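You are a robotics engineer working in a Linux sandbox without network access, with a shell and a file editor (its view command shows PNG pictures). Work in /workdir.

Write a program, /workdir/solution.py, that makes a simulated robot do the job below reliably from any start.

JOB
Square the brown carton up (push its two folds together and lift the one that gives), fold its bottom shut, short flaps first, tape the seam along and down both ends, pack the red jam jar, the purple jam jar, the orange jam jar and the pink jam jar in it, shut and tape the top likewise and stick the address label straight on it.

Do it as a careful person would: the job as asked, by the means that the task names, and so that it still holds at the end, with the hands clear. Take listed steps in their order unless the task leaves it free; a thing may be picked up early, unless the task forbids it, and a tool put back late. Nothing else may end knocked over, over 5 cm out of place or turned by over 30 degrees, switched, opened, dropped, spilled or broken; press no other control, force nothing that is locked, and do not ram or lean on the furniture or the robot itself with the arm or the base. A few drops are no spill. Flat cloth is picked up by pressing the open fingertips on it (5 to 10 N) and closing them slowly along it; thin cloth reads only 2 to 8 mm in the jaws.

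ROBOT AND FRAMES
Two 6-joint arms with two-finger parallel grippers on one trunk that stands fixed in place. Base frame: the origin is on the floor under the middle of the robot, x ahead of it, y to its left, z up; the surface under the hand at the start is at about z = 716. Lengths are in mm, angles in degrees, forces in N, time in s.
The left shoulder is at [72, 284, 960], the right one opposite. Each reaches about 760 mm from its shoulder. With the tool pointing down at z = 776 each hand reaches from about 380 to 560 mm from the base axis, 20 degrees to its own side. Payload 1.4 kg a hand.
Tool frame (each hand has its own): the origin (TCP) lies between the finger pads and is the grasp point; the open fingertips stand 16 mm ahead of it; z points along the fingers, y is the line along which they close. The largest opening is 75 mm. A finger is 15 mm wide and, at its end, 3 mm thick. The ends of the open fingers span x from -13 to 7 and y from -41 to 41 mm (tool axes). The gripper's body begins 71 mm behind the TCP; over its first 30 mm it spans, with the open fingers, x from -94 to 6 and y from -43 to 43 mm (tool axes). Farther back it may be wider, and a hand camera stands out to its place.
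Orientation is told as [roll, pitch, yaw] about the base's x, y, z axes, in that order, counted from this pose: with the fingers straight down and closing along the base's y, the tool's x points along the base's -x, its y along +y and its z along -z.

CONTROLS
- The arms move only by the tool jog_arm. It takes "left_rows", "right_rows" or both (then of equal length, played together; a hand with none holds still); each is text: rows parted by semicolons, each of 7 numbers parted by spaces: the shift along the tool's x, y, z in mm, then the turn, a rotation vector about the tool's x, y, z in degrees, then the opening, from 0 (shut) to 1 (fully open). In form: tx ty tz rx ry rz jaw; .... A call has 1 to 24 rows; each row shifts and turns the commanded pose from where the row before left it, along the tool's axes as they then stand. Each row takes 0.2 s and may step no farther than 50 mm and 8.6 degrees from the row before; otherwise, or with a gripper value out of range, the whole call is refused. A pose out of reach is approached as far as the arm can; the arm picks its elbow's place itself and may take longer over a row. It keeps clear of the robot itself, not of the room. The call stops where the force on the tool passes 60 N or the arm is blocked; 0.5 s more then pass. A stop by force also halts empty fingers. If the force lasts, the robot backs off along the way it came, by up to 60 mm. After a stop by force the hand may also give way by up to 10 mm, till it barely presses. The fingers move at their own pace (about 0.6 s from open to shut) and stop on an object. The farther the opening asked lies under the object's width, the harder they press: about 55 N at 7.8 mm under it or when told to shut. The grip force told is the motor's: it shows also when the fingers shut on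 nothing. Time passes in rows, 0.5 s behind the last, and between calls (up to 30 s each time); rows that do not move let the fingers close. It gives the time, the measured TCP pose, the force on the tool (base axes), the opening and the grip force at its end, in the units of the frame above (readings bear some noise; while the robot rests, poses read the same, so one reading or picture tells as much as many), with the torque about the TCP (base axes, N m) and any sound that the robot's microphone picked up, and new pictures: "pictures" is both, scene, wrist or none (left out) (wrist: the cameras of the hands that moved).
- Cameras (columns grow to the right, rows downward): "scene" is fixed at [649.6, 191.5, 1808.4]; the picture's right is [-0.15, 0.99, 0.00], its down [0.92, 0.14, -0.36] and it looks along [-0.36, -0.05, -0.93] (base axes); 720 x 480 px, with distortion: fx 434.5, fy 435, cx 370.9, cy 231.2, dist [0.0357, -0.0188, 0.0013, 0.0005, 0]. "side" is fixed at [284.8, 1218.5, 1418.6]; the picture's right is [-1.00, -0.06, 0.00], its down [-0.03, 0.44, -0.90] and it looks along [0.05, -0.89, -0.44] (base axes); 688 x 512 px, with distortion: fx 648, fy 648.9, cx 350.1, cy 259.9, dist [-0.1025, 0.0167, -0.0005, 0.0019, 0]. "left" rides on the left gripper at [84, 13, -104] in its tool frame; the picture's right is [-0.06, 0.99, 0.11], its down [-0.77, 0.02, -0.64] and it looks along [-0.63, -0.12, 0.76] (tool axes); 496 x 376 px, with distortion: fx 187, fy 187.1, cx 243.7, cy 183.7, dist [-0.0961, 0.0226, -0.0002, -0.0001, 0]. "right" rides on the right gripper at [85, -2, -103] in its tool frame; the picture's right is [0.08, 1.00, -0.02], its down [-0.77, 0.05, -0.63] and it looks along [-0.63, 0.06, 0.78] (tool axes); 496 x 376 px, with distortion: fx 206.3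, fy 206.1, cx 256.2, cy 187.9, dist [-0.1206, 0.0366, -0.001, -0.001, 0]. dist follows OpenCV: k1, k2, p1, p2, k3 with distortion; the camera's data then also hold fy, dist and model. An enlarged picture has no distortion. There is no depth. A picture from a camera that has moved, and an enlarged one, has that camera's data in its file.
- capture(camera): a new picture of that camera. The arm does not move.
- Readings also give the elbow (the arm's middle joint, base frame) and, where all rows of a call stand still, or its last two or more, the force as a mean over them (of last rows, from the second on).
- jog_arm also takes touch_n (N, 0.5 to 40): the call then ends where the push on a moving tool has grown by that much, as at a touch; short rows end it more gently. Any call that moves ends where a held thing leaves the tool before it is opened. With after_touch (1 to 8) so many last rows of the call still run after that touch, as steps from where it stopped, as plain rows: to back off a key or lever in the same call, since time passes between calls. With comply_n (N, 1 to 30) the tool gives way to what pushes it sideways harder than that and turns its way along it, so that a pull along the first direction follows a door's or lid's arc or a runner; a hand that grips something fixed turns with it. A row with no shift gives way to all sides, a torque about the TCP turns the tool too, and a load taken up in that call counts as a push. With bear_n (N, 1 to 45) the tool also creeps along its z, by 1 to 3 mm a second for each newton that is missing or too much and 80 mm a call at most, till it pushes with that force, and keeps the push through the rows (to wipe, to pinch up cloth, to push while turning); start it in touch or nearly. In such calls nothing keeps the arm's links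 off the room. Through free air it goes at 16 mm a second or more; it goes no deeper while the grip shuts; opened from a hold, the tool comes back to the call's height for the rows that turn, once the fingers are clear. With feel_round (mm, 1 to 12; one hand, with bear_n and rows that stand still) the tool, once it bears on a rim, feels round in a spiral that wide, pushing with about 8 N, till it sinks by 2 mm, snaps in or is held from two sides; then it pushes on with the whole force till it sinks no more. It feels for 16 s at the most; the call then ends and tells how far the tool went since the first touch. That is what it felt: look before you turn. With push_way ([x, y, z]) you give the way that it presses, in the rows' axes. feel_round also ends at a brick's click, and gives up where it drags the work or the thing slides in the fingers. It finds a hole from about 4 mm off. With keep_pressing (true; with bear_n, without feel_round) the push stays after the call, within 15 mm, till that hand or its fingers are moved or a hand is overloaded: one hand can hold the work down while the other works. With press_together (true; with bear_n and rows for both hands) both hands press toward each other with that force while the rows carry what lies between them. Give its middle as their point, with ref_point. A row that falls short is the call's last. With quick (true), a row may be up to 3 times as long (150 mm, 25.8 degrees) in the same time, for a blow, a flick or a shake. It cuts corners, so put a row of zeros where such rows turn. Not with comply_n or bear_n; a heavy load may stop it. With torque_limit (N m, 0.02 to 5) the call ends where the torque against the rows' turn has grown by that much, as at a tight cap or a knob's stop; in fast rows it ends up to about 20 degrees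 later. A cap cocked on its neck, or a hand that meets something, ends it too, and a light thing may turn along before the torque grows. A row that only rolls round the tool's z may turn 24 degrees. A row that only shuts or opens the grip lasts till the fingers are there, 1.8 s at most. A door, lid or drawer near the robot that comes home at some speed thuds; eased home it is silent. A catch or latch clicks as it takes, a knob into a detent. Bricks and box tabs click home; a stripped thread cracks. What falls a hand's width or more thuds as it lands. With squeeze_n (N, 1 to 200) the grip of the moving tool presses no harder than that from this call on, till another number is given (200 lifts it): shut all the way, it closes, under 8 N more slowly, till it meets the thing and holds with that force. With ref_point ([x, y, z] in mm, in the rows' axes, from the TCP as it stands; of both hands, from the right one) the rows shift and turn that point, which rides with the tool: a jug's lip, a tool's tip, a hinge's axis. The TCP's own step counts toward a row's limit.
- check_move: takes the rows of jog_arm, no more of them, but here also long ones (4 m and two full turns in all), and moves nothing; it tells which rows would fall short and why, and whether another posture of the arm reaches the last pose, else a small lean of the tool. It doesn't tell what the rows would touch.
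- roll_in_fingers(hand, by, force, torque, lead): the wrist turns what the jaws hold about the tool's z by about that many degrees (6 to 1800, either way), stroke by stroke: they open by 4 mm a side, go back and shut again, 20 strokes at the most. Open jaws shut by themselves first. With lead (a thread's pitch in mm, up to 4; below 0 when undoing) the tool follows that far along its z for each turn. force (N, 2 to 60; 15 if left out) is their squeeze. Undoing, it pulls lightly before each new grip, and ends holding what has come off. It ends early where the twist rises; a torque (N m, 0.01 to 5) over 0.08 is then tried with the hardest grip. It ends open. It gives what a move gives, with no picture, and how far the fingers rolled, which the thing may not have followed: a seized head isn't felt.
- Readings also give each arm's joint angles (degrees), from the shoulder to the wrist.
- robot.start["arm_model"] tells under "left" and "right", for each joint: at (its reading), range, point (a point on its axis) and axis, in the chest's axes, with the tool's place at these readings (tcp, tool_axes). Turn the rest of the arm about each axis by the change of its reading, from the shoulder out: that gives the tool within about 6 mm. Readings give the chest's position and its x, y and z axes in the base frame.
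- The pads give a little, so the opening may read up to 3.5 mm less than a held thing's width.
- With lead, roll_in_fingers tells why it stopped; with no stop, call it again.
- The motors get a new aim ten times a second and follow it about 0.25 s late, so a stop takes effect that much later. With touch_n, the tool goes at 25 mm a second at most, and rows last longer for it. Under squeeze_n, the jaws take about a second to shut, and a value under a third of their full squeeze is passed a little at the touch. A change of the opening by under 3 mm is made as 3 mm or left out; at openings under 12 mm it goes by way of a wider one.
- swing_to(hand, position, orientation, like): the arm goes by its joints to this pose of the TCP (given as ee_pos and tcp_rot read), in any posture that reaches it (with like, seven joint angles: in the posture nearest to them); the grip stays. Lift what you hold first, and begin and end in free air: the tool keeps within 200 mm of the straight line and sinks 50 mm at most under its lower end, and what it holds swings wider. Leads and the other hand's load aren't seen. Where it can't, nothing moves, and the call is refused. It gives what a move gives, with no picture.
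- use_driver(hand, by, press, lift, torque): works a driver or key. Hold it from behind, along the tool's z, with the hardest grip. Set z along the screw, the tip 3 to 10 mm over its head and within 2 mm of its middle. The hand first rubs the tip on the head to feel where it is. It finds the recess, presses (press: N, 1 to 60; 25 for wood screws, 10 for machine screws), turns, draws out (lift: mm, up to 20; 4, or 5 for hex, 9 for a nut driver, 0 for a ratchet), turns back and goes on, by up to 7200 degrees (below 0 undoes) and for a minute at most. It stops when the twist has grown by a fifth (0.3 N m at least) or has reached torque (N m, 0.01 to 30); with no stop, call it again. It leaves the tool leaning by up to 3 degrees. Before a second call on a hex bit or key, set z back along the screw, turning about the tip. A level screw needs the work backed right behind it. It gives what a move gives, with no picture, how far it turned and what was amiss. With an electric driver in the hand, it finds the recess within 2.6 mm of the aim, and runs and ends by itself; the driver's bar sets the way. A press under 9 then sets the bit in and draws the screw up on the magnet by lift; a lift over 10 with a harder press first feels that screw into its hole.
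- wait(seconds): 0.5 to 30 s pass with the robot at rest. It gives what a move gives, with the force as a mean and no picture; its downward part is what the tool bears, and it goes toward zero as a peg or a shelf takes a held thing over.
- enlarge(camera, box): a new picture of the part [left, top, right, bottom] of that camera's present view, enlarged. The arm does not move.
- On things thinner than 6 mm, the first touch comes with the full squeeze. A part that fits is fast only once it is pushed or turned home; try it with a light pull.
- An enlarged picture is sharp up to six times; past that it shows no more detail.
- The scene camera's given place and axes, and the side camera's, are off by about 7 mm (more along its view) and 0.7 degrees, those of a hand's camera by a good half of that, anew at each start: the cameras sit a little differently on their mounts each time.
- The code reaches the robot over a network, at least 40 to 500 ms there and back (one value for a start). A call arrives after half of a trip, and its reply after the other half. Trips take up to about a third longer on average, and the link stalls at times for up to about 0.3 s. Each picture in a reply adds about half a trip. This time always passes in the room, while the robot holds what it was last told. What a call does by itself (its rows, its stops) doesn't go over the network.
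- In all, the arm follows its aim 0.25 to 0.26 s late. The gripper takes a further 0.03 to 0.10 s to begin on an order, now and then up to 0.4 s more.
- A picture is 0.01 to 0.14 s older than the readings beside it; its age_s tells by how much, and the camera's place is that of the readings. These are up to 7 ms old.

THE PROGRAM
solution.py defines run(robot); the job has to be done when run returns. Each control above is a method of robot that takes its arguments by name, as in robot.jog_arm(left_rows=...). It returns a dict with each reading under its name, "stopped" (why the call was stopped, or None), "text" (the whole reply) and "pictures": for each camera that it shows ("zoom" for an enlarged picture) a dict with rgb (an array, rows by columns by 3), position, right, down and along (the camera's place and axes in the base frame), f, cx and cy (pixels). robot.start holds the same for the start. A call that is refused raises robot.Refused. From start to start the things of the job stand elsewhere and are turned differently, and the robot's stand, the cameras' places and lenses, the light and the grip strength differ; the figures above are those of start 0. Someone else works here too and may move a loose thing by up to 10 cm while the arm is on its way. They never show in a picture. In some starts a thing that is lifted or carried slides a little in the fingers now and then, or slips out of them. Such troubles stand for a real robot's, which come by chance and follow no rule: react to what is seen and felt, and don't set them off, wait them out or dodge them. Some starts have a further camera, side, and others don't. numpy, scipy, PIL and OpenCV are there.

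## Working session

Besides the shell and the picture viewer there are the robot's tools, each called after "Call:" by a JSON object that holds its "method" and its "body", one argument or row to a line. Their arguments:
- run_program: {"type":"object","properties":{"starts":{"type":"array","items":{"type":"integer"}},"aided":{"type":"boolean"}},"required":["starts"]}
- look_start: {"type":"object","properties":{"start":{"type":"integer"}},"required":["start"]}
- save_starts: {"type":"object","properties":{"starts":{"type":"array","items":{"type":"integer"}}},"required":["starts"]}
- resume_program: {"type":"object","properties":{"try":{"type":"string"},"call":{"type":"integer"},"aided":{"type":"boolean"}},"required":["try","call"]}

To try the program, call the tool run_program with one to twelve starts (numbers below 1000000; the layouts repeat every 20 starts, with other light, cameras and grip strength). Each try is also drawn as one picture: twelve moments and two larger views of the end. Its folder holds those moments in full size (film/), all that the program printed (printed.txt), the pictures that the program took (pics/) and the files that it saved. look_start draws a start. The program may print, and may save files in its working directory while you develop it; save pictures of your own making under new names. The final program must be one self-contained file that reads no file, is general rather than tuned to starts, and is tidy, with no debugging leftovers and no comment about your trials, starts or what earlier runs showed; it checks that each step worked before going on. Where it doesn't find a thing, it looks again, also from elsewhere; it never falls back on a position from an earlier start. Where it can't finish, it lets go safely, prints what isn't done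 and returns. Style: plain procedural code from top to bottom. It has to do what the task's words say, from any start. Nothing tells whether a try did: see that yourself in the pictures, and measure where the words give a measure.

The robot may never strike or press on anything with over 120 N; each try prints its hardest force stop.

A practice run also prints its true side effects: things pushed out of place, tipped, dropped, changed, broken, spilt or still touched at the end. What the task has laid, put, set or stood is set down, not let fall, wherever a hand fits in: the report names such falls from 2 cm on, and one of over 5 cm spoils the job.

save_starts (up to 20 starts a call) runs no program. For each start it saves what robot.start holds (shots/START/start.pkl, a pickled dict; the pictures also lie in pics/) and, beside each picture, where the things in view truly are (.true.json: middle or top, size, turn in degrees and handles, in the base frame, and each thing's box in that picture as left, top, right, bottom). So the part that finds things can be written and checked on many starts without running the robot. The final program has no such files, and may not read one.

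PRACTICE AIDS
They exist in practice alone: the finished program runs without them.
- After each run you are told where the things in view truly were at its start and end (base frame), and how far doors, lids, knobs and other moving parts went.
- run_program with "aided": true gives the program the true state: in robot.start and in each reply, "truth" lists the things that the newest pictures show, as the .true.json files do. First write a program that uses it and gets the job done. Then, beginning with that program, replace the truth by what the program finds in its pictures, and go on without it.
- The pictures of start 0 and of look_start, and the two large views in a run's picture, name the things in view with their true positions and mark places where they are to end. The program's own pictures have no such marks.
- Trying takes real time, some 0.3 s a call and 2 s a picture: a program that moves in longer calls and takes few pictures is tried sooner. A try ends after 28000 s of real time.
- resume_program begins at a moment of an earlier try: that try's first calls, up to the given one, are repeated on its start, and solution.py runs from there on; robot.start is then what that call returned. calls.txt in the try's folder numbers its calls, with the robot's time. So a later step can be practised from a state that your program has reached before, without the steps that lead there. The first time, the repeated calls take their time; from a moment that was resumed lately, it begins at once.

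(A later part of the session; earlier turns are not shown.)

```bash
cd /workdir && cat src/d_survey.py dev/devlib2.py dev/off.py dev/e20.py dev/t5.py dev/m.py
```

```text
# ---------------------------------------------------------------- getting to know the arms

def survey_postures(hand, view, count=12):
    """Postures far apart from each other, on the hand's own side, from which its camera sees the flat carton."""
    side = 1 if hand == "left" else -1
    q = np.random.default_rng(1).uniform((-60, -15, 40, -78, 25, -112), (60, 85, 165, 78, 155, 112), (30000, 6))
    spheres = balls(hand, q)
    q = q[(room(spheres).min(axis=0) > 40) & ((side * spheres[..., 1] - spheres[..., 3]).min(axis=1) > 45)]
    p, R = forward(hand, view["arms"][hand][0])
    eye, A = R.T @ (view["eye"] - p), R.T @ view["axes"]
    angles = np.arange(0, 360, 15)
    rim = np.column_stack([75 + np.clip(250 * cos(angles), -180, 180), np.clip(180 * sin(angles), -130, 130), 0 * angles])
    rim = S["carton"][PLACE] + rim @ carton_axes(S["carton"]).T
    sights = []
    for p, R, spheres in zip(*forward(hand, q), balls(hand, q)):
        trial = dict(view, eye=p + R @ eye, axes=R @ A, balls=spheres[:16])
        away = trial["eye"] - rim.mean(axis=0)
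        sights.append(in_sight(trial, rim).mean() - max(0, 0.55 - unit(away)[2]) * 3 - max(0, norm(away) - 480) / 300)
    q = q[np.array(sights) >= min(0.78, np.sort(sights)[-60])]
    scaled, chosen = q / vec(25, 25, 30, 40, 35, 70), [0]
    for _ in range(count):
        chosen.append(norm(scaled[:, None] - scaled[chosen]).min(axis=1).argmax())
    return sorted(q[chosen[1:]], key=lambda one: one[5])


def sighting(view):
    """The flat carton's pose in a camera's own axes, with the weights that its six numbers deserve, or None."""
    doubt = np.r_[30, 30, 30, 5, 5, 5, np.zeros(9)]
    numbers, cover, share = fit([develop(view)], brown, upper_face, S["carton"], doubt, (60, 30, 15, 8, 4, 4))
    log("sight", view["n"], view["camera"], fm((numbers - S["carton"])[:6], 1), fm(np.sqrt(np.diag(cover)), 1), "%.2f" % share)  #DEV
    if share < 0.6:
        return None
    A, arm = carton_axes(numbers), np.radians(numbers[PLACE] - view["eye"])
    spin, wobble = np.eye(6), np.eye(6)
    spin[3:, 3:], wobble[:3, 3:] = A[:, [2, 0, 1]], np.cross(arm, np.eye(3))
    cover = 2 * spin @ cover @ spin.T + wobble * vec(0.7, 0.7, 0.7, 0.15, 0.15, 0.15) ** 2 @ wobble.T * (view["camera"] in HANDS)
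    return view, (numbers[PLACE] - view["eye"]) @ view["axes"], view["axes"].T @ A, np.linalg.inv(np.linalg.cholesky(cover))


def calibrate(views):
    """Finds the arms' and the cameras' errors that make all pictures agree on the flat carton. Gives the pictures that do."""
    sightings = [found for found in map(sighting, views) if found]
    # For each arm: the joints' offsets, the base's shift and tilt, the camera's shift and turn. Then the scene camera's, and a scale.
    usual = np.r_[np.tile(np.r_[0, 0.25, 0.3, np.zeros(7), -0.7, np.zeros(6)], 2), np.zeros(6), 1.008]
    spread = np.r_[np.tile(np.repeat([0.5, 2.2, 20, 0.3, 3, 0.25], [3, 3, 3, 2, 3, 3]), 2), 4, 4, 10, 0.45, 0.45, 0.45, 0.01]

    def misses(x):
        parts = [(x[4:] - usual) / spread]
        S["carton"][:4], S["mount"]["scene"] = x[:4], x[38:44]
        for hand, arm in zip(HANDS, x[4:38].reshape(2, -1)):
            S["offsets"][hand], S["mount"][hand] = arm[:6], arm[11:]
            S["base"][hand] = BASE[hand] + arm[6:9], from_rotvec(vec(*arm[9:11], 0))
            ahead = BASE[hand] + vec(280, 0, -100)
            parts.append((forward(hand, joints(hand, *rectified(hand, ahead, DOWN_POSE)) + arm[:6])[0] - ahead - 3 * UP) / 4)
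        for view, place, A, weights in sightings:
            eye, C = camera_pose(view)
            parts.append(weights @ np.r_[eye + C @ place * x[44] - x[:3], rotvec(C @ A @ about(2, -x[3]))])
        return np.concatenate(parts)

    solved = least_squares(misses, np.r_[S["carton"][:4], usual], loss="soft_l1", f_scale=2.0, ftol=1e-4, x_scale=np.r_[5, 5, 5, 1, spread])
    left_over = norm(misses(solved.x)[len(usual) + 6:].reshape(-1, 6))
    S["table"] = S["carton"][2] - CARD / 2
    log("calib", fm(S["carton"][:4], 1), fm(left_over), "scale %.3f" % solved.x[44], *[fm(a, 1) for a in solved.x[4:38].reshape(2, -1)])  #DEV
    return [view for (view, *_), miss in zip(sightings, left_over) if miss < 8]


def learn_friction(robot):
    """Eases all joints to and fro to see how far each lags behind its aim."""
    start, lags = dict(S["aim"]), {hand: [] for hand in HANDS}
    wiggle = vec(2, 2, -2, 3, 3, 3, 0)
    for way in (1, -1, 1, -1):
        play(robot, {hand: np.linspace(S["aim"][hand], start[hand] + way * wiggle, 7)[1:] for hand in HANDS})
        for hand in HANDS:
            lags[hand].append((S["sent"][hand] - motor_angles(hand)) * np.sign(way * wiggle[:6]))
    log("lags", *[fm(lag, 1) for hand in HANDS for lag in lags[hand]])  #DEV
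    S["friction"] = {hand: 0.85 * np.clip(np.mean(lags[hand][2:], axis=0), 0, 2.5) for hand in HANDS}


def overview(robot):
    """A picture of the whole table, with the arms out of the way."""
    swing(robot, aside("left"), aside("right"))
    S["scene"] = look(robot, "scene")
    return S["scene"]


def look_down(robot, hand, point):
    """A picture from a hand's camera, held high and looking toward a place."""
    way = unit((point - BASE[hand]) * (1, 1, 0))
    swing(robot, **{hand: tip(hand, vec(*(BASE[hand] + 300 * way)[:2], S["table"] + 270), lean(way, 5, -way))})
    return look(robot, hand)


def search(robot, name, finder, hand, view=None):
    """What a finder gives: from the picture at hand, else from a clear overview, else from a hand's camera."""
    side = 1 if hand == "left" else -1
    for take in (lambda: view or look(robot, "scene"), lambda: overview(robot),
                 lambda: look_down(robot, hand, vec(450, 150 * side, 0)), lambda: look_down(robot, hand, vec(450, 450 * side, 0))):
        found = finder(robot, take())
        if found is not None:
            return found
    raise Trouble("the %s was not found" % name)


def get_to_know_arms(robot):
    """Looks at the flat carton from many postures, which shows the arms' and cameras' errors and the table's height."""
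    S["things"] = {"low things": [(vec(500, 0, 700), np.eye(3), vec(500, 900, 130))], "placard": [(vec(900, 0, 700), np.eye(3), vec(320, 900, 320))],
                   "bench": [(vec(300, -900, 700), np.eye(3), vec(600, 440, 200))]}
    grip(robot, 0.0, 0.0)
    for _ in range(3):
        S["carton"] = search(robot, "carton", lambda _, view: find_flat_carton(view), "left", overview(robot))
        middle = S["carton"][PLACE] + 75 * carton_axes(S["carton"])[:, 0]
        views = [look(robot, "scene", middle, 260)]
        for pair in zip(*[survey_postures(hand, look(robot, hand)) for hand in HANDS]):
            swing(robot, *[(*forward(hand, q), 0.0) for hand, q in zip(HANDS, pair)])
            S["reading"] = robot.wait(seconds=0.5)
            views += [look(robot, hand) for hand in HANDS]
        learn_friction(robot)
        calibrate(views)
        good = calibrate(views)
        tints = {camera: [view["tint"] for view in good if view["camera"] == camera] for camera in S["mount"]}
        if tints["scene"] and min(len(tints[hand]) for hand in HANDS) >= 8:
            S["tint"] = {camera: np.median(seen, axis=0) for camera, seen in tints.items()}
            return
    raise Trouble("the pictures of the carton do not agree")

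import pickle, os, json, time, zlib
from PIL import Image
DEV = {"n": 0, "t0": time.time(), "draw": False, "keep": True, "k": 0, "truth": []}
np.set_printoptions(precision=1, suppress=True, linewidth=200)


def log(*a):
    with open("log.txt", "a") as fh:
        print("[%d]" % DEV["n"], *a, file=fh)


class Counting:
    def __init__(self, robot):
        self._r = robot
        self.start = robot.start
        self.Refused = robot.Refused

    def __getattr__(self, name):
        f = getattr(self._r, name)

        def g(**k):
            r = f(**k)
            DEV["n"] += 1
            if "truth" in r:
                DEV["truth"] = r["truth"]
            for line in r["text"].split("\n"):
                if name in ("jog_arm", "wait") and not line.startswith(("left_", "right_", "clock", "chest", "left joints", "right joints", "stops so")):
                    log("   >>", line[:200])
            return r
        return g


def save_state():
    os.makedirs("state", exist_ok=True)
    s = dict(S)
    s["reading"] = {k: v for k, v in S["reading"].items() if k not in ("pictures", "truth")}
    if "scene" in s:
        s["scene"] = {k: v for k, v in s["scene"].items() if k != "hues"}
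        s["scene"]["rgb"] = s["scene"]["rgb"][:, :, :0]
    pickle.dump(s, open("state/%d.pkl" % DEV["n"], "wb"))


def after_call(reply):
    with open("moves.pkl", "ab") as fh:
        pickle.dump((DEV["n"], reply["clock"], {h: (S["sent"][h], motor_angles(h), S["aim"][h], S["lead"][h], DEV["tracks"].get(h)) for h in HANDS}, DEV["truth"]), fh)
    save_state()


def begin(robot, resume=None):
    robot = Counting(robot)
    if resume:
        n = max(k for k in (int(f[:-4]) for f in os.listdir("/workdir/runs/%s/state" % resume[0])) if k <= resume[1])
        S.update(pickle.load(open("/workdir/runs/%s/state/%d.pkl" % (resume[0], n), "rb")))
        DEV["n"] = resume[1]
    DEV["truth"] = robot.start.get("truth", [])
    return robot


def keep_view(view):
    view["n"] = DEV["n"]
    if DEV["keep"]:
        os.makedirs("views", exist_ok=True)
        v = dict(view, rgb=cv2.imencode(".jpg", view["rgb"], [cv2.IMWRITE_JPEG_QUALITY, 97, cv2.IMWRITE_JPEG_SAMPLING_FACTOR, cv2.IMWRITE_JPEG_SAMPLING_FACTOR_444])[1], truth=DEV["truth"])
        pickle.dump(v, open("views/%03d_%s.pkl" % (DEV["n"], view["camera"]), "wb"))


def load_view(path):
    v = pickle.load(open(path, "rb"))
    v["rgb"] = cv2.imdecode(v["rgb"], 1)
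    return develop(v)


def draw_fit(views, slabs, marks):
    if not DEV["draw"]:
        return
    os.makedirs("my", exist_ok=True)
    for view, (which, local, normal, pixels) in zip(views, marks):
        im = view["rgb"].copy()
        for m, A, h in zip(*slabs):
            ring = np.vstack([np.linspace(a, b, 8) for a, b in (((1, 1, 0), (1, -1, 0)), ((1, -1, 0), (-1, -1, 0)), ((-1, -1, 0), (-1, 1, 0)), ((-1, 1, 0), (1, 1, 0)))])
            uv = project(view, m + (ring * h) @ A.T)
            if np.isfinite(uv).all():
                cv2.polylines(im, [(uv * 8).astype(np.int32)], False, (255, 255, 255), 1, cv2.LINE_AA, 3)
        for p, e in zip(pixels, misfit(view, slabs, (which, local, normal, pixels))):
            if np.isfinite(p).all():
                cv2.circle(im, tuple(int(round(x)) for x in p), 2, (0, 255, 0) if abs(e) < 2.5 else (255, 0, 255), -1)
        Image.fromarray(im).save("my/%03d_%s.jpg" % (view["n"], view["camera"]), quality=85)


def check_tracks(tracks):
    DEV["tracks"] = {h: t[:, :6].astype(np.float32) for h, t in tracks.items()}
    B = {h: balls(h, tracks[h][:, 6:12], tracks[h][-1, 12]) if h in tracks else balls(h, S["aim"][h][:6], S["aim"][h][6]) for h in HANDS}
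    for h, t in tracks.items():
        m = margin(t[1:, :6])
        if m.min() <= 0:
            log("   !! LIMIT", h, m.argmin(), "/", len(t), t[1 + m.argmin(), 6:12])
        g = box_gap(B[h], *BEAM)
        if g.min() < 5:
            log("   !! BEAM", h, g.argmin(), "/", len(t), round(g.min()))
    g = balls_gap(B["left"], B["right"])
    if g.min() < 5:
        log("   !! ARMS", g.argmin(), "/", len(g), round(g.min()))


def truth(name):
    for t in DEV["truth"]:
        if t["name"] == name:
            return t


def fm(v, d=0):
    return "(" + ",".join("%.*f" % (d, x + 0.0) for x in v) + ")"


PARTS = ['brown carton'] + ['brown carton %s wall' % w for w in ('right', 'back', 'left')] + ['brown carton %s %s flap' % (w, e) for e in ('bottom', 'top') for w in ('front', 'right', 'back', 'left')]


def true_carton(T=None, guess=None):
    """Carton numbers from the truth (missing flaps keep the guess)."""
    T = {t["name"]: t for t in (DEV["truth"] if T is None else T)}
    x = np.array(S["carton"] if guess is None else guess, float)
    for i, n in enumerate(PARTS):
        if n in T and "now" in T[n]:
            if i > 3: x[3 + i] = T[n]["now"]
            else: x[SKEW] = 180 - T[n]["now"] if i == 2 else T[n]["now"]
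    k = [i for i, n in enumerate(PARTS) if n in T]
    if len(k) < 4: return x * np.nan
    x[:6] = least_squares(lambda y: (carton_slabs(np.r_[y, x[6:]])[0][k] - [T[PARTS[i]]["centre"] for i in k]).ravel().tolist() + [y[5] * .05], x[:6]).x
    return x
import glob,sys,os
for _f in sorted(glob.glob('/workdir/src/[a-y]_*.py'))+['/workdir/dev/devlib2.py']: exec(compile(open(_f).read(),_f,'exec'))
os.makedirs('/tmp/w',exist_ok=True); os.chdir('/tmp/w'); os.system('rm -rf /tmp/w/my /tmp/w/log.txt /tmp/w/moves.pkl')
def read_pose(h): return vec(*S['reading'][h+'_ee_pos']),Rotation.from_euler('xyz',S['reading'][h+'_tcp_rot'],degrees=True).as_matrix()@DOWN_POSE
def loads(f):
    with open(f,'rb') as fh:
        while True:
            try: yield pickle.load(fh)
            except EOFError: return
class Fake:
    Refused=Exception
    def __init__(s,n):
        s.start=pickle.load(open('/workdir/shots/%d/start.pkl'%n,'rb')); s.r=dict(s.start); S['reading']=s.r; s.p={h:read_pose(h) for h in HANDS}
    def capture(s,camera):
        pic=dict(s.start['pictures'][camera])
        if camera in HANDS:
            k=S['reading']; S['reading']=s.start; p0,R0=read_pose(camera); S['reading']=k; p,R=s.p[camera]; D=R@R0.T
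            pic['position']=p+D@(pic['position']-p0)
            for k in ('right','down','along'): pic[k]=D@pic[k]
        return dict(s.r,pictures={camera:pic})
    def enlarge(s,camera,box): return dict(s.r,pictures={'zoom':s.start['pictures'][camera]})
    def wait(s,seconds): s.r['clock']+=seconds; return dict(s.r)
    def jog_arm(s,**k):
        for h in HANDS:
            if h+'_rows' not in k: continue
            rows=np.array([r.split() for r in k[h+'_rows'].split(';')],float); assert len(rows)<=24 and norm(rows[:,:3]).max()<=50 and norm(rows[:,3:6]).max()<=8.6,rows
            p,R=s.p[h]
            for r in rows: p,R=p+R@r[:3],R@from_rotvec(r[3:6])
            s.p[h]=p,R; s.r[h+'_ee_pos']=list(p); s.r[h+'_tcp_rot']=list(Rotation.from_matrix(R@DOWN_POSE).as_euler('xyz',degrees=True)); s.r[h+'_finger_gap']=75*r[6]
        s.r['clock']+=len(rows)*.2+.8; s.r['text']='clock'
        return dict(s.r)
def run(robot):
    robot=begin(robot); wake(robot)
    S["things"]["all"]=[(vec(500,0,700),np.eye(3),vec(500,900,130)),(vec(900,0,700),np.eye(3),vec(320,900,320)),(vec(300,-900,700),np.eye(3),vec(600,440,200))]
    swing(robot,aside('left',0),aside('right',0))
    S['scene']=look(robot,'scene')
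    S['carton']=find_flat_carton(S['scene'])
    look(robot,'scene',S['carton'][PLACE]-Y*70,280)
    look(robot,'scene',vec(430,380,750),280)
    look(robot,'scene',vec(410,-340,750),280)
    plan=[survey_postures(h,look(robot,h),14) for h in HANDS]
    for pair in zip(*plan):
        swing(robot,*[(*forward(h,q),0) for h,q in zip(HANDS,pair)])
        for h in HANDS: look(robot,h)
    print('real',time.time()-DEV['t0'],time.strftime('%X'))
exec(open('/workdir/dev/off.py').read())
ims=[]
for s in range(20):
    R=Fake(s); wake(R); DEV['keep']=False
    if os.path.exists(f'/workdir/out/cal{s}.pkl'):
        S.update(pickle.load(open(f'/workdir/out/cal{s}.pkl','rb'))); v=load_view(sorted(glob.glob(f'/workdir/runs/058_start{s}/views/*'))[0])
    else:
        S['table']=[t for t in json.load(open(f'/workdir/shots/{s}/pics/000_scene.true.json'))['things'] if 'inside' in t['name']][0]['top'][2]-78.5
        v=look(R,'scene')
    S['scene']=v; log('start',s)
    bare,S['on table']=find_table(v); g=find_gun(R,v); l=find_label(R,v); lids=find_lids(v,5)[:4]
    boxes=find_placard(v)
    if g is not None: boxes+=gun_boxes(g)
    if l is not None: boxes+=[(*lying(l,75),vec(57,38,0))]
    if lids: boxes+=[(*lying(find_tray(v,lids),0),vec(89,89,0))]+[(vec(*x,0),np.eye(3),vec(15,15,0)) for x in lids]
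    im=np.nan_to_num(sample(v['rgb'],project(v,table_grid(MAP_X,MAP_Y)))).astype(np.uint8); im[bare]=(60,130,90); im[np.abs(S['on table'])<5]=(255,255,0)
    for m,A,h in boxes:
        P=m+(np.array([(1,1,-1),(1,-1,-1),(-1,-1,-1),(-1,1,-1)])*h)@A.T
        cv2.polylines(im,[((P[:,:2]-(MAP_X[0],MAP_Y[0]))/CELL)[:,::-1].round().astype(np.int32)],True,(0,255,255))
    ims.append(im[::-1,::-1])
Image.fromarray(np.vstack([np.hstack(ims[i:i+5]) for i in range(0,20,5)])).save('/workdir/out/a.png')
import sys,numpy as np
from PIL import Image,ImageDraw
# usage: m.py out cols width files...
out=sys.argv[1];cols=int(sys.argv[2]);w=int(sys.argv[3]);fs=sys.argv[4:]
ims=[Image.open(f).convert('RGB') for f in fs]
ims=[i.resize((w,int(i.height*w/i.width)),Image.LANCZOS) for i in ims]
h=max(i.height for i in ims);rows=(len(ims)+cols-1)//cols
M=Image.new('RGB',(w*cols,h*rows))
for k,i in enumerate(ims):
    ImageDraw.Draw(i).text((3,3),fs[k].split('/')[-1][:-4],fill=(255,255,0))
    M.paste(i,(k%cols*w,k//cols*h))
M.save(out)
```

```bash
cd /workdir && cat dev/steps.py dev/e6.py dev/e14.py dev/e15.py
```

```text
def tip(hand, point, R, jaw=None, push=None, at=(0, 0, 16)):
    """A waypoint that puts a point of the hand at a place, pushing with a force. The tool leans off R if the reach needs it."""
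    at = vec(*at)

    def lack(A):
        q, margin = joints(hand, point - A @ at, A)
        return np.sum(np.maximum(np.maximum(LIMITS[:, 0] + SPARE - q, q - LIMITS[:, 1] + 5), 0) ** 2) + min(margin, 0) ** 2

    for _ in range(40):
        now = lack(R)
        if now < 0.5:
            break
        R = turn([now - lack(turn(e, 0.1) @ R) for e in np.eye(3)], 1.5) @ R
    p = point - R @ at
    return (p, R, jaw) if push is None else (*pushing(hand, p, R, push, at), jaw)


SPARE = vec(5, 5, 25, 5, 5, 5)


def lean(way, angle, x):
    return axes(unit(way) * sin(angle) - UP * cos(angle), x=x)


PARK = {"left": (vec(330, 380, 980), lean(vec(1, 0, 0), 15, vec(-1, 0, 0))), "right": (vec(330, -380, 980), lean(vec(1, 0, 0), 15, vec(-1, 0, 0)))}


def stand_up(robot):
    c, B = true_box('bottom')
    at, G = vec(-101.75, -22, 104), axes(vec(0, sin(60), -cos(60)), x=vec(0, -1, 0))
    p, R = c + B @ at, B @ G
    swing(robot, right=(p - R[:, 2] * 110 - B[:, 0] * 60, R, 0.9))
    move(robot, right=[(p - R[:, 2] * 90,), (p,)], step=15)
    grip(robot, right=0)
    bshow('pinched')
    goal, E = vec(446, -38, S['table'] + 124), turn(UP, 16)
    spin = rotvec(E @ B.T)
    way = []
    for k in np.linspace(0, 1, 15):
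        A = from_rotvec(spin * k) @ B
        m = c + (goal - c) * k
        m[2] = S['table'] + np.interp(k, [0, 0.7, 1], [4, 4, 14]) + np.abs(A[2]) @ vec(104, 79, 125)
        way.append((m + A @ at, A @ G))
    move(robot, right=way, step=15)
    bshow('turned')
    p, R = goal + E @ at, E @ G
    move(robot, right=(p + UP * 3,), step=8)
    bshow('down')
    grip(robot, right=0.6)
    move(robot, right=tip('right', p - R[:, 2] * 50 + UP * 20, R), step=15)
    bshow('free')


def flap_point(hinge, out, angle, radius):
    return hinge + (UP * cos(angle) - out * sin(angle)) * radius + facing(out, angle) * 3 + UP * 4


def facing(out, angle):
    return out * cos(angle) + UP * sin(angle)


def sweep(first, last):
    return np.linspace(first, last, 2 + int(abs(last - first) / 8))


def opposed(left, right, squeeze):
    """Waypoints for two fingers (point, axes, opening, downward force, place on the hand) that squeeze along one line."""
    line = unit((right[0] - left[0]) * (1, 1, 0)) * squeeze
    return [tip(h, point, R, jaw, s * line - UP * down, *at) for h, s, (point, R, jaw, down, *at) in zip(HANDS, (1, -1), (left, right))]


def both(robot, pairs, **options):
    return move(robot, left=[p[0] for p in pairs], right=[p[1] for p in pairs], **options)


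def sink(robot, hand, height, most):
    """Presses the fingertips down to a height, with no more than so many newtons. Gives the force that it took."""
    for _ in range(4):
        p, R = pose(hand)
        point, down = p + 16 * R[:, 2], -felt(hand)[2]
        if point[2] < height + 3 or down > most - 2:
            break
        move(robot, **{hand: tip(hand, vec(*point[:2], max(height, point[2] - 12)), R, push=-UP * min(down + 1, most - 4))})
    return -felt(hand)[2]


def true_up(robot, c, B, skew):
    a, b, _ = B.T
    across = b * sin(skew) + a * cos(skew)
    RL, RR = lean(-b, 28, b), lean(turn(UP, 22) @ a, 45, -b)
    outer = (0, 40 * np.sign(RL[:, 1] @ a), 16)
    far, near = c + a * 104 + across * 35 + UP * 100, c - a * 104 - across * 40 + UP * 100
    at = lambda out, up=0: opposed((far + a * out + UP * up, RL, 1.0, 0, outer), (near - a * out + UP * up, RR, 0.0, 0), 0)
    swing(robot, *at(35, 55))
    both(robot, [at(35), at(-32)], step=12)
    bshow('squeezed')
    both(robot, [at(25), at(35, 55)], step=12)
    bshow('trued')


def fold_short(robot, end, c, B):
    a, b, _ = B.T
    RL, RR = lean(-b, 28, b), lean(turn(UP, 22) @ a, 45, -b)
    outer = (0, 40 * np.sign(RL[:, 1] @ a), 16)
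    far, near = c + B @ vec(101.75, 20, 44.4), c + B @ vec(-101.75, -12, 44.4)

    def at(k, f, out=0, up=0):
        lead = min(k * 1.25, 98)
        return opposed((flap_point(far, a, k, 62) + a * out + UP * up, RL, 1.0, f * sin(k), outer),
                       (flap_point(near, -a, lead, 58) - a * out + UP * up, RR, 0.0, f * sin(lead)), f * cos(k))
    swing(robot, *at(0, 0, 40, 50))
    both(robot, [at(0, 0, 40)] + [at(k, min(k / 8, 4)) for k in sweep(0, 40)], step=12)
    bshow('short', end)
    both(robot, [at(k, min(k / 8, 4)) for k in sweep(40, 96)], step=12)
    bshow('short', end)
    sink(robot, 'right', c[2] + 42, 12)
    sink(robot, 'left', c[2] + 44, 18)
    move(robot, right=[at(90, 0, 20, 40)[1], at(90, 0, 60, 110)[1]])
    sink(robot, 'left', c[2] + 38, 22)
    bshow('one hand', end)
    assert truth('brown carton right %s flap' % end)['now'] > 75


def fold_long(robot, end, c, B, flare):
    a, b, _ = B.T
    p, R = pose('left')
    hold = p + 16 * R[:, 2]
    down = -felt('left')[2]
    RL, RR = lean(-b, 38, -a), lean(turn(UP, -25) @ b, 38, -a)
    left = lambda k, f, off=0: (flap_point(c + B @ vec(0, 76.75, 48.2), b, k, 54) + off, RL, 0.0, f * sin(k))
    right = lambda k, f, off=0: (flap_point(c + B @ vec(0, -76.75, 48.2), -b, k, 56) + off, RR, 0.0, f * sin(k))
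    swing(robot, right=tip('right', *right(flare, 0, -b * 35 + UP * 55)[:3]))
    move(robot, right=tip('right', *right(flare, 0, -b * 30)[:3]))
    ks = [(k, np.clip((k - flare) / 6, 0, 5)) for k in sweep(flare, 45)]
    both(robot, [opposed((hold, R, 1.0, down), right(k, f), f * cos(k)) for k, f in ks], step=12)
    bshow('right', end)
    assert truth('brown carton back %s flap' % end)['now'] > 30
    out = [(c + B @ vec(0, 35, 100), R, 1.0, 0), (c + B @ vec(0, 70, 165), R, 1.0, 0), left(0, 0, b * 35 + UP * 60), left(0, 0, b * 30)]
    both(robot, [opposed(o, right(k, 7), 0) for o, k in zip(out, (50, 60, 78, 88))], step=15)
    robot.capture(camera='scene'); bshow('out', end)
    both(robot, [opposed(left(k, min(k / 5, 7)), right(88, 9), min(k / 5, 5) * cos(k)) for k in sweep(0, 92)], step=12)
    bshow('left', end)
    w = turn(UP, 78) @ a
    RH = lean(w, 48, w)
    span = lambda k, f, off=0: tip('right', flap_point(c + B @ vec(30, -76.75, 48.2), -b, k, 76) + off, RH, 0.0, -f * facing(-b, k), (-10, 0, 7))
    move(robot, *opposed(left(92, 11), right(90, 7), 0))
    robot.wait(seconds=6)
    move(robot, right=[tip('right', *right(k, 0, UP * (90 - k) / 3)[:3]) for k in (75, 60, 45)], step=12)
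    swing(robot, right=span(48, 0, UP * 12))
    robot.capture(camera='scene')
    c, B = true_box(end)
    snap(robot, 'edge', 'right')
    move(robot, right=[span(k, (k - 45) / 8) for k in sweep(50, 90)] + [span(90, 16)], step=12)
    snap(robot, 'hold', 'right')
    bshow('straddle', end)
    move(robot, left=tip('left', *left(90, 0, UP * 70 + b * 60)[:3]))
    bshow('held', end)
    assert truth('brown carton front %s flap' % end)['now'] > 75


ROLLER = vec(141.5, -50.5, 0)


def true_gun():
    t = truth('red tape gun')
    return vec(*t['centre']) - UP * 5, turn(UP, t['yaw'])


def turn_gun(robot, spot, yaw):
    g, G = vec(457, 305, 750), turn(UP, -5)
    at, A = vec(-66, -17, -2), axes(vec(sin(10), 0, -cos(10)), x=vec(-1, 0, 0))
    swing(robot, left=(g + G @ at + UP * 80, G @ A, 0.7))
    move(robot, left=(g + G @ at,), step=15)
    grip(robot, left=0)
    E = turn(UP, yaw)
    p = vec(*spot, g[2]) + E @ at
    move(robot, left=[(g + G @ at + UP * 30,), (p + UP * 30, E @ A), (p,)], step=12, degrees=6)
    grip(robot, left=0.7)
    move(robot, left=(p + UP * 80,))


def take_gun(robot):
    robot.capture(camera='left')
    g, G = true_gun()
    at, A = vec(-44, -17, -3), axes(vec(sin(8), 0, -cos(8)), x=vec(1, 0, 0))
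    swing(robot, left=(g + G @ at + UP * 80, G @ A, 0.7))
    move(robot, left=(g + G @ at,), step=15)
    grip(robot, left=0)
    S['roller'], S['Rg'], S['rest'] = A.T @ (ROLLER - at), A, S['aim']['left']
    move(robot, left=(g + G @ at + UP * 240,), step=20)


def gun_at(roller, t, beta, push=(0, 0, 0)):
    gx, gy = -UP * sin(beta) - t * cos(beta), UP * cos(beta) - t * sin(beta)
    R = np.column_stack([gx, gy, np.cross(gx, gy)]) @ S['Rg']
    return pushing('left', *pushing('left', roller - R @ S['roller'], R, UP * 4, (60, 0, 0)), vec(*push), S['roller'])


def quarter_turn(robot, pivot, az, height, goal, jaw, tell):
    """Takes the carton between the hands by its long walls and gives it a quarter turn."""
    def at(middle, az, part, out, squeeze, up=0):
        a, b, _ = turn(UP, az).T
        RL, RR = turn(b, 85 * part - 30) @ lean(-b, 47, -a), turn(b, 58 * part - 66) @ lean(b, 45, -a)
        return opposed((middle + b * (78.5 + out) + UP * up, RL, jaw, -0.45 * (squeeze > 0)),
                       (middle - b * (78.5 + out) + UP * up + tell('err'), RR, 0.0, -0.45 * (squeeze > 0)), squeeze)
    swing(robot, *at(pivot, az, 0, 40, 0, 120))
    both(robot, [at(pivot, az, 0, 30, 0), at(pivot, az, 0, 0, 0), at(pivot, az, 0, 0, 7)], step=10)
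    tell('clamped')
    ahead = turn(UP, goal[2])[:, 0] * 40
    high = vec(*goal[:2], S['table'] + 195) - ahead
    both(robot, [at(vec(*pivot[:2], high[2]), az, 0.1, 0, 7), at(high, goal[2], 0.1, 0, 7)], step=12)
    tell('lifted')
    both(robot, [at(high, goal[2], k, 0, 7) for k in np.linspace(0.1, 1, 12)], step=12, degrees=5)
    tell('turned')
    low = vec(*goal[:2], S['table'] + height - 4)
    both(robot, [at(low, goal[2], 1, 0, 7)], step=8)
    tell('down')
    both(robot, [at(low, goal[2], 1, 0, 0), at(low, goal[2], 1, 30, 0, 8), at(low, goal[2], 0.7, 40, 0, 150)], step=12)
    tell('free')


def shift_box(robot, pivot, az, goal):
    def at(middle, az, out, squeeze, up=0):
        a, b, _ = turn(UP, az).T
        return opposed((middle + b * (78.5 + out) + UP * up, lean(-b, 42, -a), 0.0, -0.45 * (squeeze > 0)),
                       (middle - b * (78.5 + out) + UP * up, turn(b, -25) @ lean(b, 42, -a), 0.0, -0.45 * (squeeze > 0)), squeeze)
    swing(robot, *at(pivot, az, 35, 0, 130))
    end = vec(*goal[:2], pivot[2])
    both(robot, [at(pivot, az, 25, 0), at(pivot, az, 0, 0), at(pivot, az, 0, 6), at(pivot, az, 0, 6, 8), at(end, goal[2], 0, 6, 8), at(end, goal[2], 0, 6),
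                 at(end, goal[2], 0, 0), at(end, goal[2], 25, 0), at(end, goal[2], 35, 0, 130)], step=12)


def pack_jar(robot, top, others, c, B, x, y):
    best = None
    for yaw in range(-180, 180, 10):
        R = axes(-UP, x=vec(cos(yaw), sin(yaw), 0))
        p, R, _ = tip('right', top - UP * 3, R, at=(0, 0, 0))
        room = min([np.linalg.norm((top + s * 40 * R[:, 1] - o)[:2]) for s in (1, -1) for o in others] + [55])
        score = room - abs(joints('right', p, R)[0][5] - np.sign(y) * -90) / 30 + 200 * -R[2, 2]
        if best is None or score > best[0]:
            best = (score, p, R)
    _, p, R = best
    swing(robot, right=tip('right', p + UP * 70, R, 1.0, at=(0, 0, 0)))
    snap(robot, 'jar', 'right')
    move(robot, right=(p, R), step=12)
    grip(robot, right=0)
    show('gripped')
    G = axes(-UP, x=B[:, 1] * np.sign(y))
    spot = c + B @ vec(x, y, 0)
    high = S['table'] + 265
    move(robot, right=[tip('right', vec(p[0], p[1], z), R, at=(0, 0, 0)) for z in (p[2] + 90, high)])
    swing(robot, right=tip('right', vec(*spot[:2], high), G, at=(0, 0, 0)), step=30)
    snap(robot, 'over', 'right')
    low = S['table'] + 7.5 + 65 - 3
    down = [tip('right', vec(*spot[:2], z), G, push=UP * 2, at=(0, 0, 0)) for z in np.linspace(high, low, 8)]
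    move(robot, right=down, step=12)
    bshow('in', 'top')
    snap(robot, 'in', 'side', c + UP * 90, 200)
    grip(robot, right=0.85)
    move(robot, right=down[::-1], step=15)
    bshow('out', 'top')
    print([(fm(B.T @ (t['centre'] - c)), t['tilt']) for t in DEV['truth'] if t['name'] == 'jam jar'])


def tape(robot, end, c, B):
    a, b, _ = B.T
    def offs():
        robot.capture(camera='left')
        r = true_roller(); p, R = pose('left')
        return r[0] - (p + R @ S['roller'])
    off = vec(0, 0, 0)
    g = lambda x, z, beta, f=(0, 0, 0), y=0: gun_at(c + B @ vec(x, y, z) - off, a, beta, B @ vec(*f))
    swing(robot, left=g(-60, 100, 78, y=170), step=25)
    move(robot, left=[g(-100, 90, 82, y=60), g(-130, 80, 82)], step=15)
    rshow('near', c, B); off = offs()
    assert not move(robot, left=[g(-130, 5, 82), g(-115.5, 5, 82, (5, 0, 0))], step=8)
    rshow('press', c, B)
    move(robot, left=[g(-115.5, 40, 82, (5, 0, 0.5)), g(-115.5, 50, 82, (3, 0, 0.5)), g(-112, 64, 82, (0.5, 0, 0.5)), g(-95, 64, 82, (0.5, 0, 0)),
                      g(-92, 62, 82, (0.5, 0, -6)), g(-20, 62, 76, (0.5, 0, -6))], step=6)
    rshow('half', c, B)
    w = turn(UP, 78) @ a
    p, R = pose('right'); h = p + R @ vec(-10, 0, 7)
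    H = lambda x, y, z, f: tip('right', h + B @ vec(x, y, z), lean(w, 48, w), 0.0, -UP * f, (-10, 0, 7))
    move(robot, right=[H(0, 0, 0, 0), H(0, 0, 15, 0), H(-30, -55, 15, 0), H(-30, -55, 0, 0), H(-30, -55, 0, 14)], step=8)
    move(robot, left=[g(x, 62, beta, (0.5, 0, -6)) for x, beta in ((30, 65), (70, 48), (100, 32))], step=10, degrees=3)
    rshow('along', c, B); off = offs()
    move(robot, left=[g(115, 62, 30, (0.5, 0, -2)), g(128, 58, 30, (0.5, 0, 0)), g(128, 38, 30), g(115.5, 35, 32, (-6, 0, -0.5)), g(115.5, -3, 32, (-6, 0, -0.5))], step=8)
    rshow('wall', c, B)
    move(robot, left=g(115.5, -3, 54, (-6, 0, -0.5)), step=8, degrees=3)
    move(robot, left=[g(115.5, 5, 50), g(140, 10, 45), g(140, 100, 45)], step=8)
    p, R = pose('right')
    move(robot, right=[(p, R), tip('right', p + UP * 70 - b * 50, R)], step=12)
    move(robot, left=g(20, 150, 60, y=170), step=25)


def put_gun(robot):
    p, R, _ = S['rest']
    swing(robot, left=(p + UP * 200, R), step=25)
    move(robot, left=(p, R), step=15)
    grip(robot, left=0.7)
    move(robot, left=(p + UP * 150,))
def tip(p,R,at=(0,0,16)): return p-R@vec(*at)
def frame():
    t=truth('brown carton'); u=vec(cos(t['yaw']),sin(t['yaw']),0)
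    return vec(*t['centre'][:2],726),u,np.cross(UP,u)
def run(robot):
    robot=begin(robot,('019_start8',25))
    c,u,v=frame()
    RL=axes(-UP*cos(52)+v*sin(52),x=-u)
    RR=axes(-UP*cos(36)-u*sin(36),x=-v+u*.5)
    pl=c-u*10-v*88-UP*2; hinge=c+u*100
    def arc(a): return hinge+150*(u*cos(a)+UP*sin(a))
    move(robot,left=[(pose('left')[0]+UP*16,RL),(tip(pl,RL)+UP*8,RL),(tip(pl,RL)-UP*6,RL)],right=(tip(arc(23)+u*25-UP*12,RR),RR),step=12); show('in')
    move(robot,left=pushing('left',*pose('left'),-UP*22),step=15)
    def go(a):
        s=np.interp(a,[40,90],[0,1]); r=unit(arc(a)-hinge); n=np.cross(r,v)
        return pushing('right',tip(arc(a)-(1-s)*(UP*12+u*5)-s*r*20,RR),RR,-u*6*(1-s)+n*s*4)
    move(robot,right=[go(a) for a in range(23,121,8)],step=12); show('119')
    move(robot,right=[go(a) for a in range(111,78,-8)]+[(tip(arc(60)+u*70-UP*12,RR),RR)],step=12); show('rel')
    move(robot,right=[go(a) for a in range(60,141,8)],step=12); show('140')
    snap(robot,'up','side',c+UP*70,300)
    robot.capture(camera='side')
    move(robot,right=[go(a) for a in range(132,78,-8)]+[(tip(arc(70)+u*70-UP*12,RR),RR)],step=12); show('rel')
    move(robot,right=[go(a) for a in range(76,141,8)],step=12); show('140')
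    robot.wait(seconds=20)
    move(robot,right=[go(a) for a in range(132,78,-8)]+[(tip(arc(70)+u*70-UP*12,RR),RR)],step=12); show('rel')
    robot.wait(seconds=15); show('later')
def lshow(robot,tag,at=None):
    p,R=pose('left')
    snap(robot,tag,'side',p+R[:,2]*30 if at is None else at,140)
    t=truth('address label')
    if not t: robot.capture(camera='left'); t=truth('address label')
    print('[%d]'%DEV['n'],tag,fm(p),fm(felt('left')),gap('left'),t and (t['centre'],t['size'],t['yaw'],t['tilt'],t['foot_top_z']))
def run(robot):
    robot=begin(robot,('054_start8',275))
    c,A=vec(417,453,802),turn(UP,14)
    d=turn(UP,-35)@A[:,0]
    R=axes(d*cos(13)-UP*sin(13),y=-UP)
    p=c+A@vec(-52,22,0)
    swing(robot,left=tip('left',p-d*45+UP*40,R,.5,at=(0,0,0)))
    move(robot,left=tip('left',p-d*40,R,.5,at=(0,0,0)),step=10)
    move(robot,left=tip('left',p,R,.5,at=(0,0,0)),step=8)
    lshow(robot,'at'); snap(robot,'at','left')
    grip(robot,left=0)
    lshow(robot,'shut'); snap(robot,'shut','left')
    move(robot,left=tip('left',p+UP*20,R,0,at=(0,0,0)),step=5)
    lshow(robot,'up20')
    move(robot,left=tip('left',p+UP*60,R,0,at=(0,0,0)),step=5)
    lshow(robot,'up60')
    move(robot,left=tip('left',p+UP*130,R,0,at=(0,0,0)),step=8)
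    lshow(robot,'up130'); snap(robot,'up','left')
def lshow(robot,tag,at=None):
    p,R=pose('left')
    snap(robot,tag,'side',p+R[:,2]*30 if at is None else at,150)
    t=truth('address label')
    if not t: robot.capture(camera='left'); t=truth('address label')
    print('[%d]'%DEV['n'],tag,fm(p),fm(felt('left')),gap('left'),t and (t['centre'],t['yaw'],t['tilt'],t['foot_top_z']))
def run(robot):
    robot=begin(robot,('055_start8',290))
    c,A=vec(424,-7,827),turn(UP,30)
    a,b,_=A.T
    c=c+b*30
    d=turn(UP,-35)@A[:,0]
    R=axes(d*cos(22)-UP*sin(22),y=-UP)
    p=c+A@vec(-54,22,0)
    L=lambda q,j=0: tip('left',q,R,j,at=(0,0,0))
    swing(robot,left=L(p+UP*110+a*14),step=25)
    lshow(robot,'over',c)
    move(robot,left=L(p+UP*50+a*14),step=6)
    lshow(robot,'50',c)
    move(robot,left=L(p+UP*30+a*5),step=6)
    lshow(robot,'30',c)
    move(robot,left=L(p+UP*14),step=6)
    lshow(robot,'14',c)
    RR=lean(b,35,-a)
    T=lambda x,z,f=0,y=0: tip('right',c+A@vec(x,y,z),RR,0,-UP*f)
    swing(robot,right=T(35,60))
    move(robot,right=[T(35,0),T(35,0,6),T(5,0,6)],step=8)
    lshow(robot,'press',c)
    grip(robot,left=0.15)
    lshow(robot,'open',c)
    move(robot,left=L(p+UP*18-d*45,.15),step=6)
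    lshow(robot,'back',c)
    move(robot,left=L(p+UP*90-d*45+b*100,.15),step=20)
    move(robot,right=[T(-52,0,6),T(-52,60)],step=8)
    lshow(robot,'done',c)
    snap(robot,'done','right')
```

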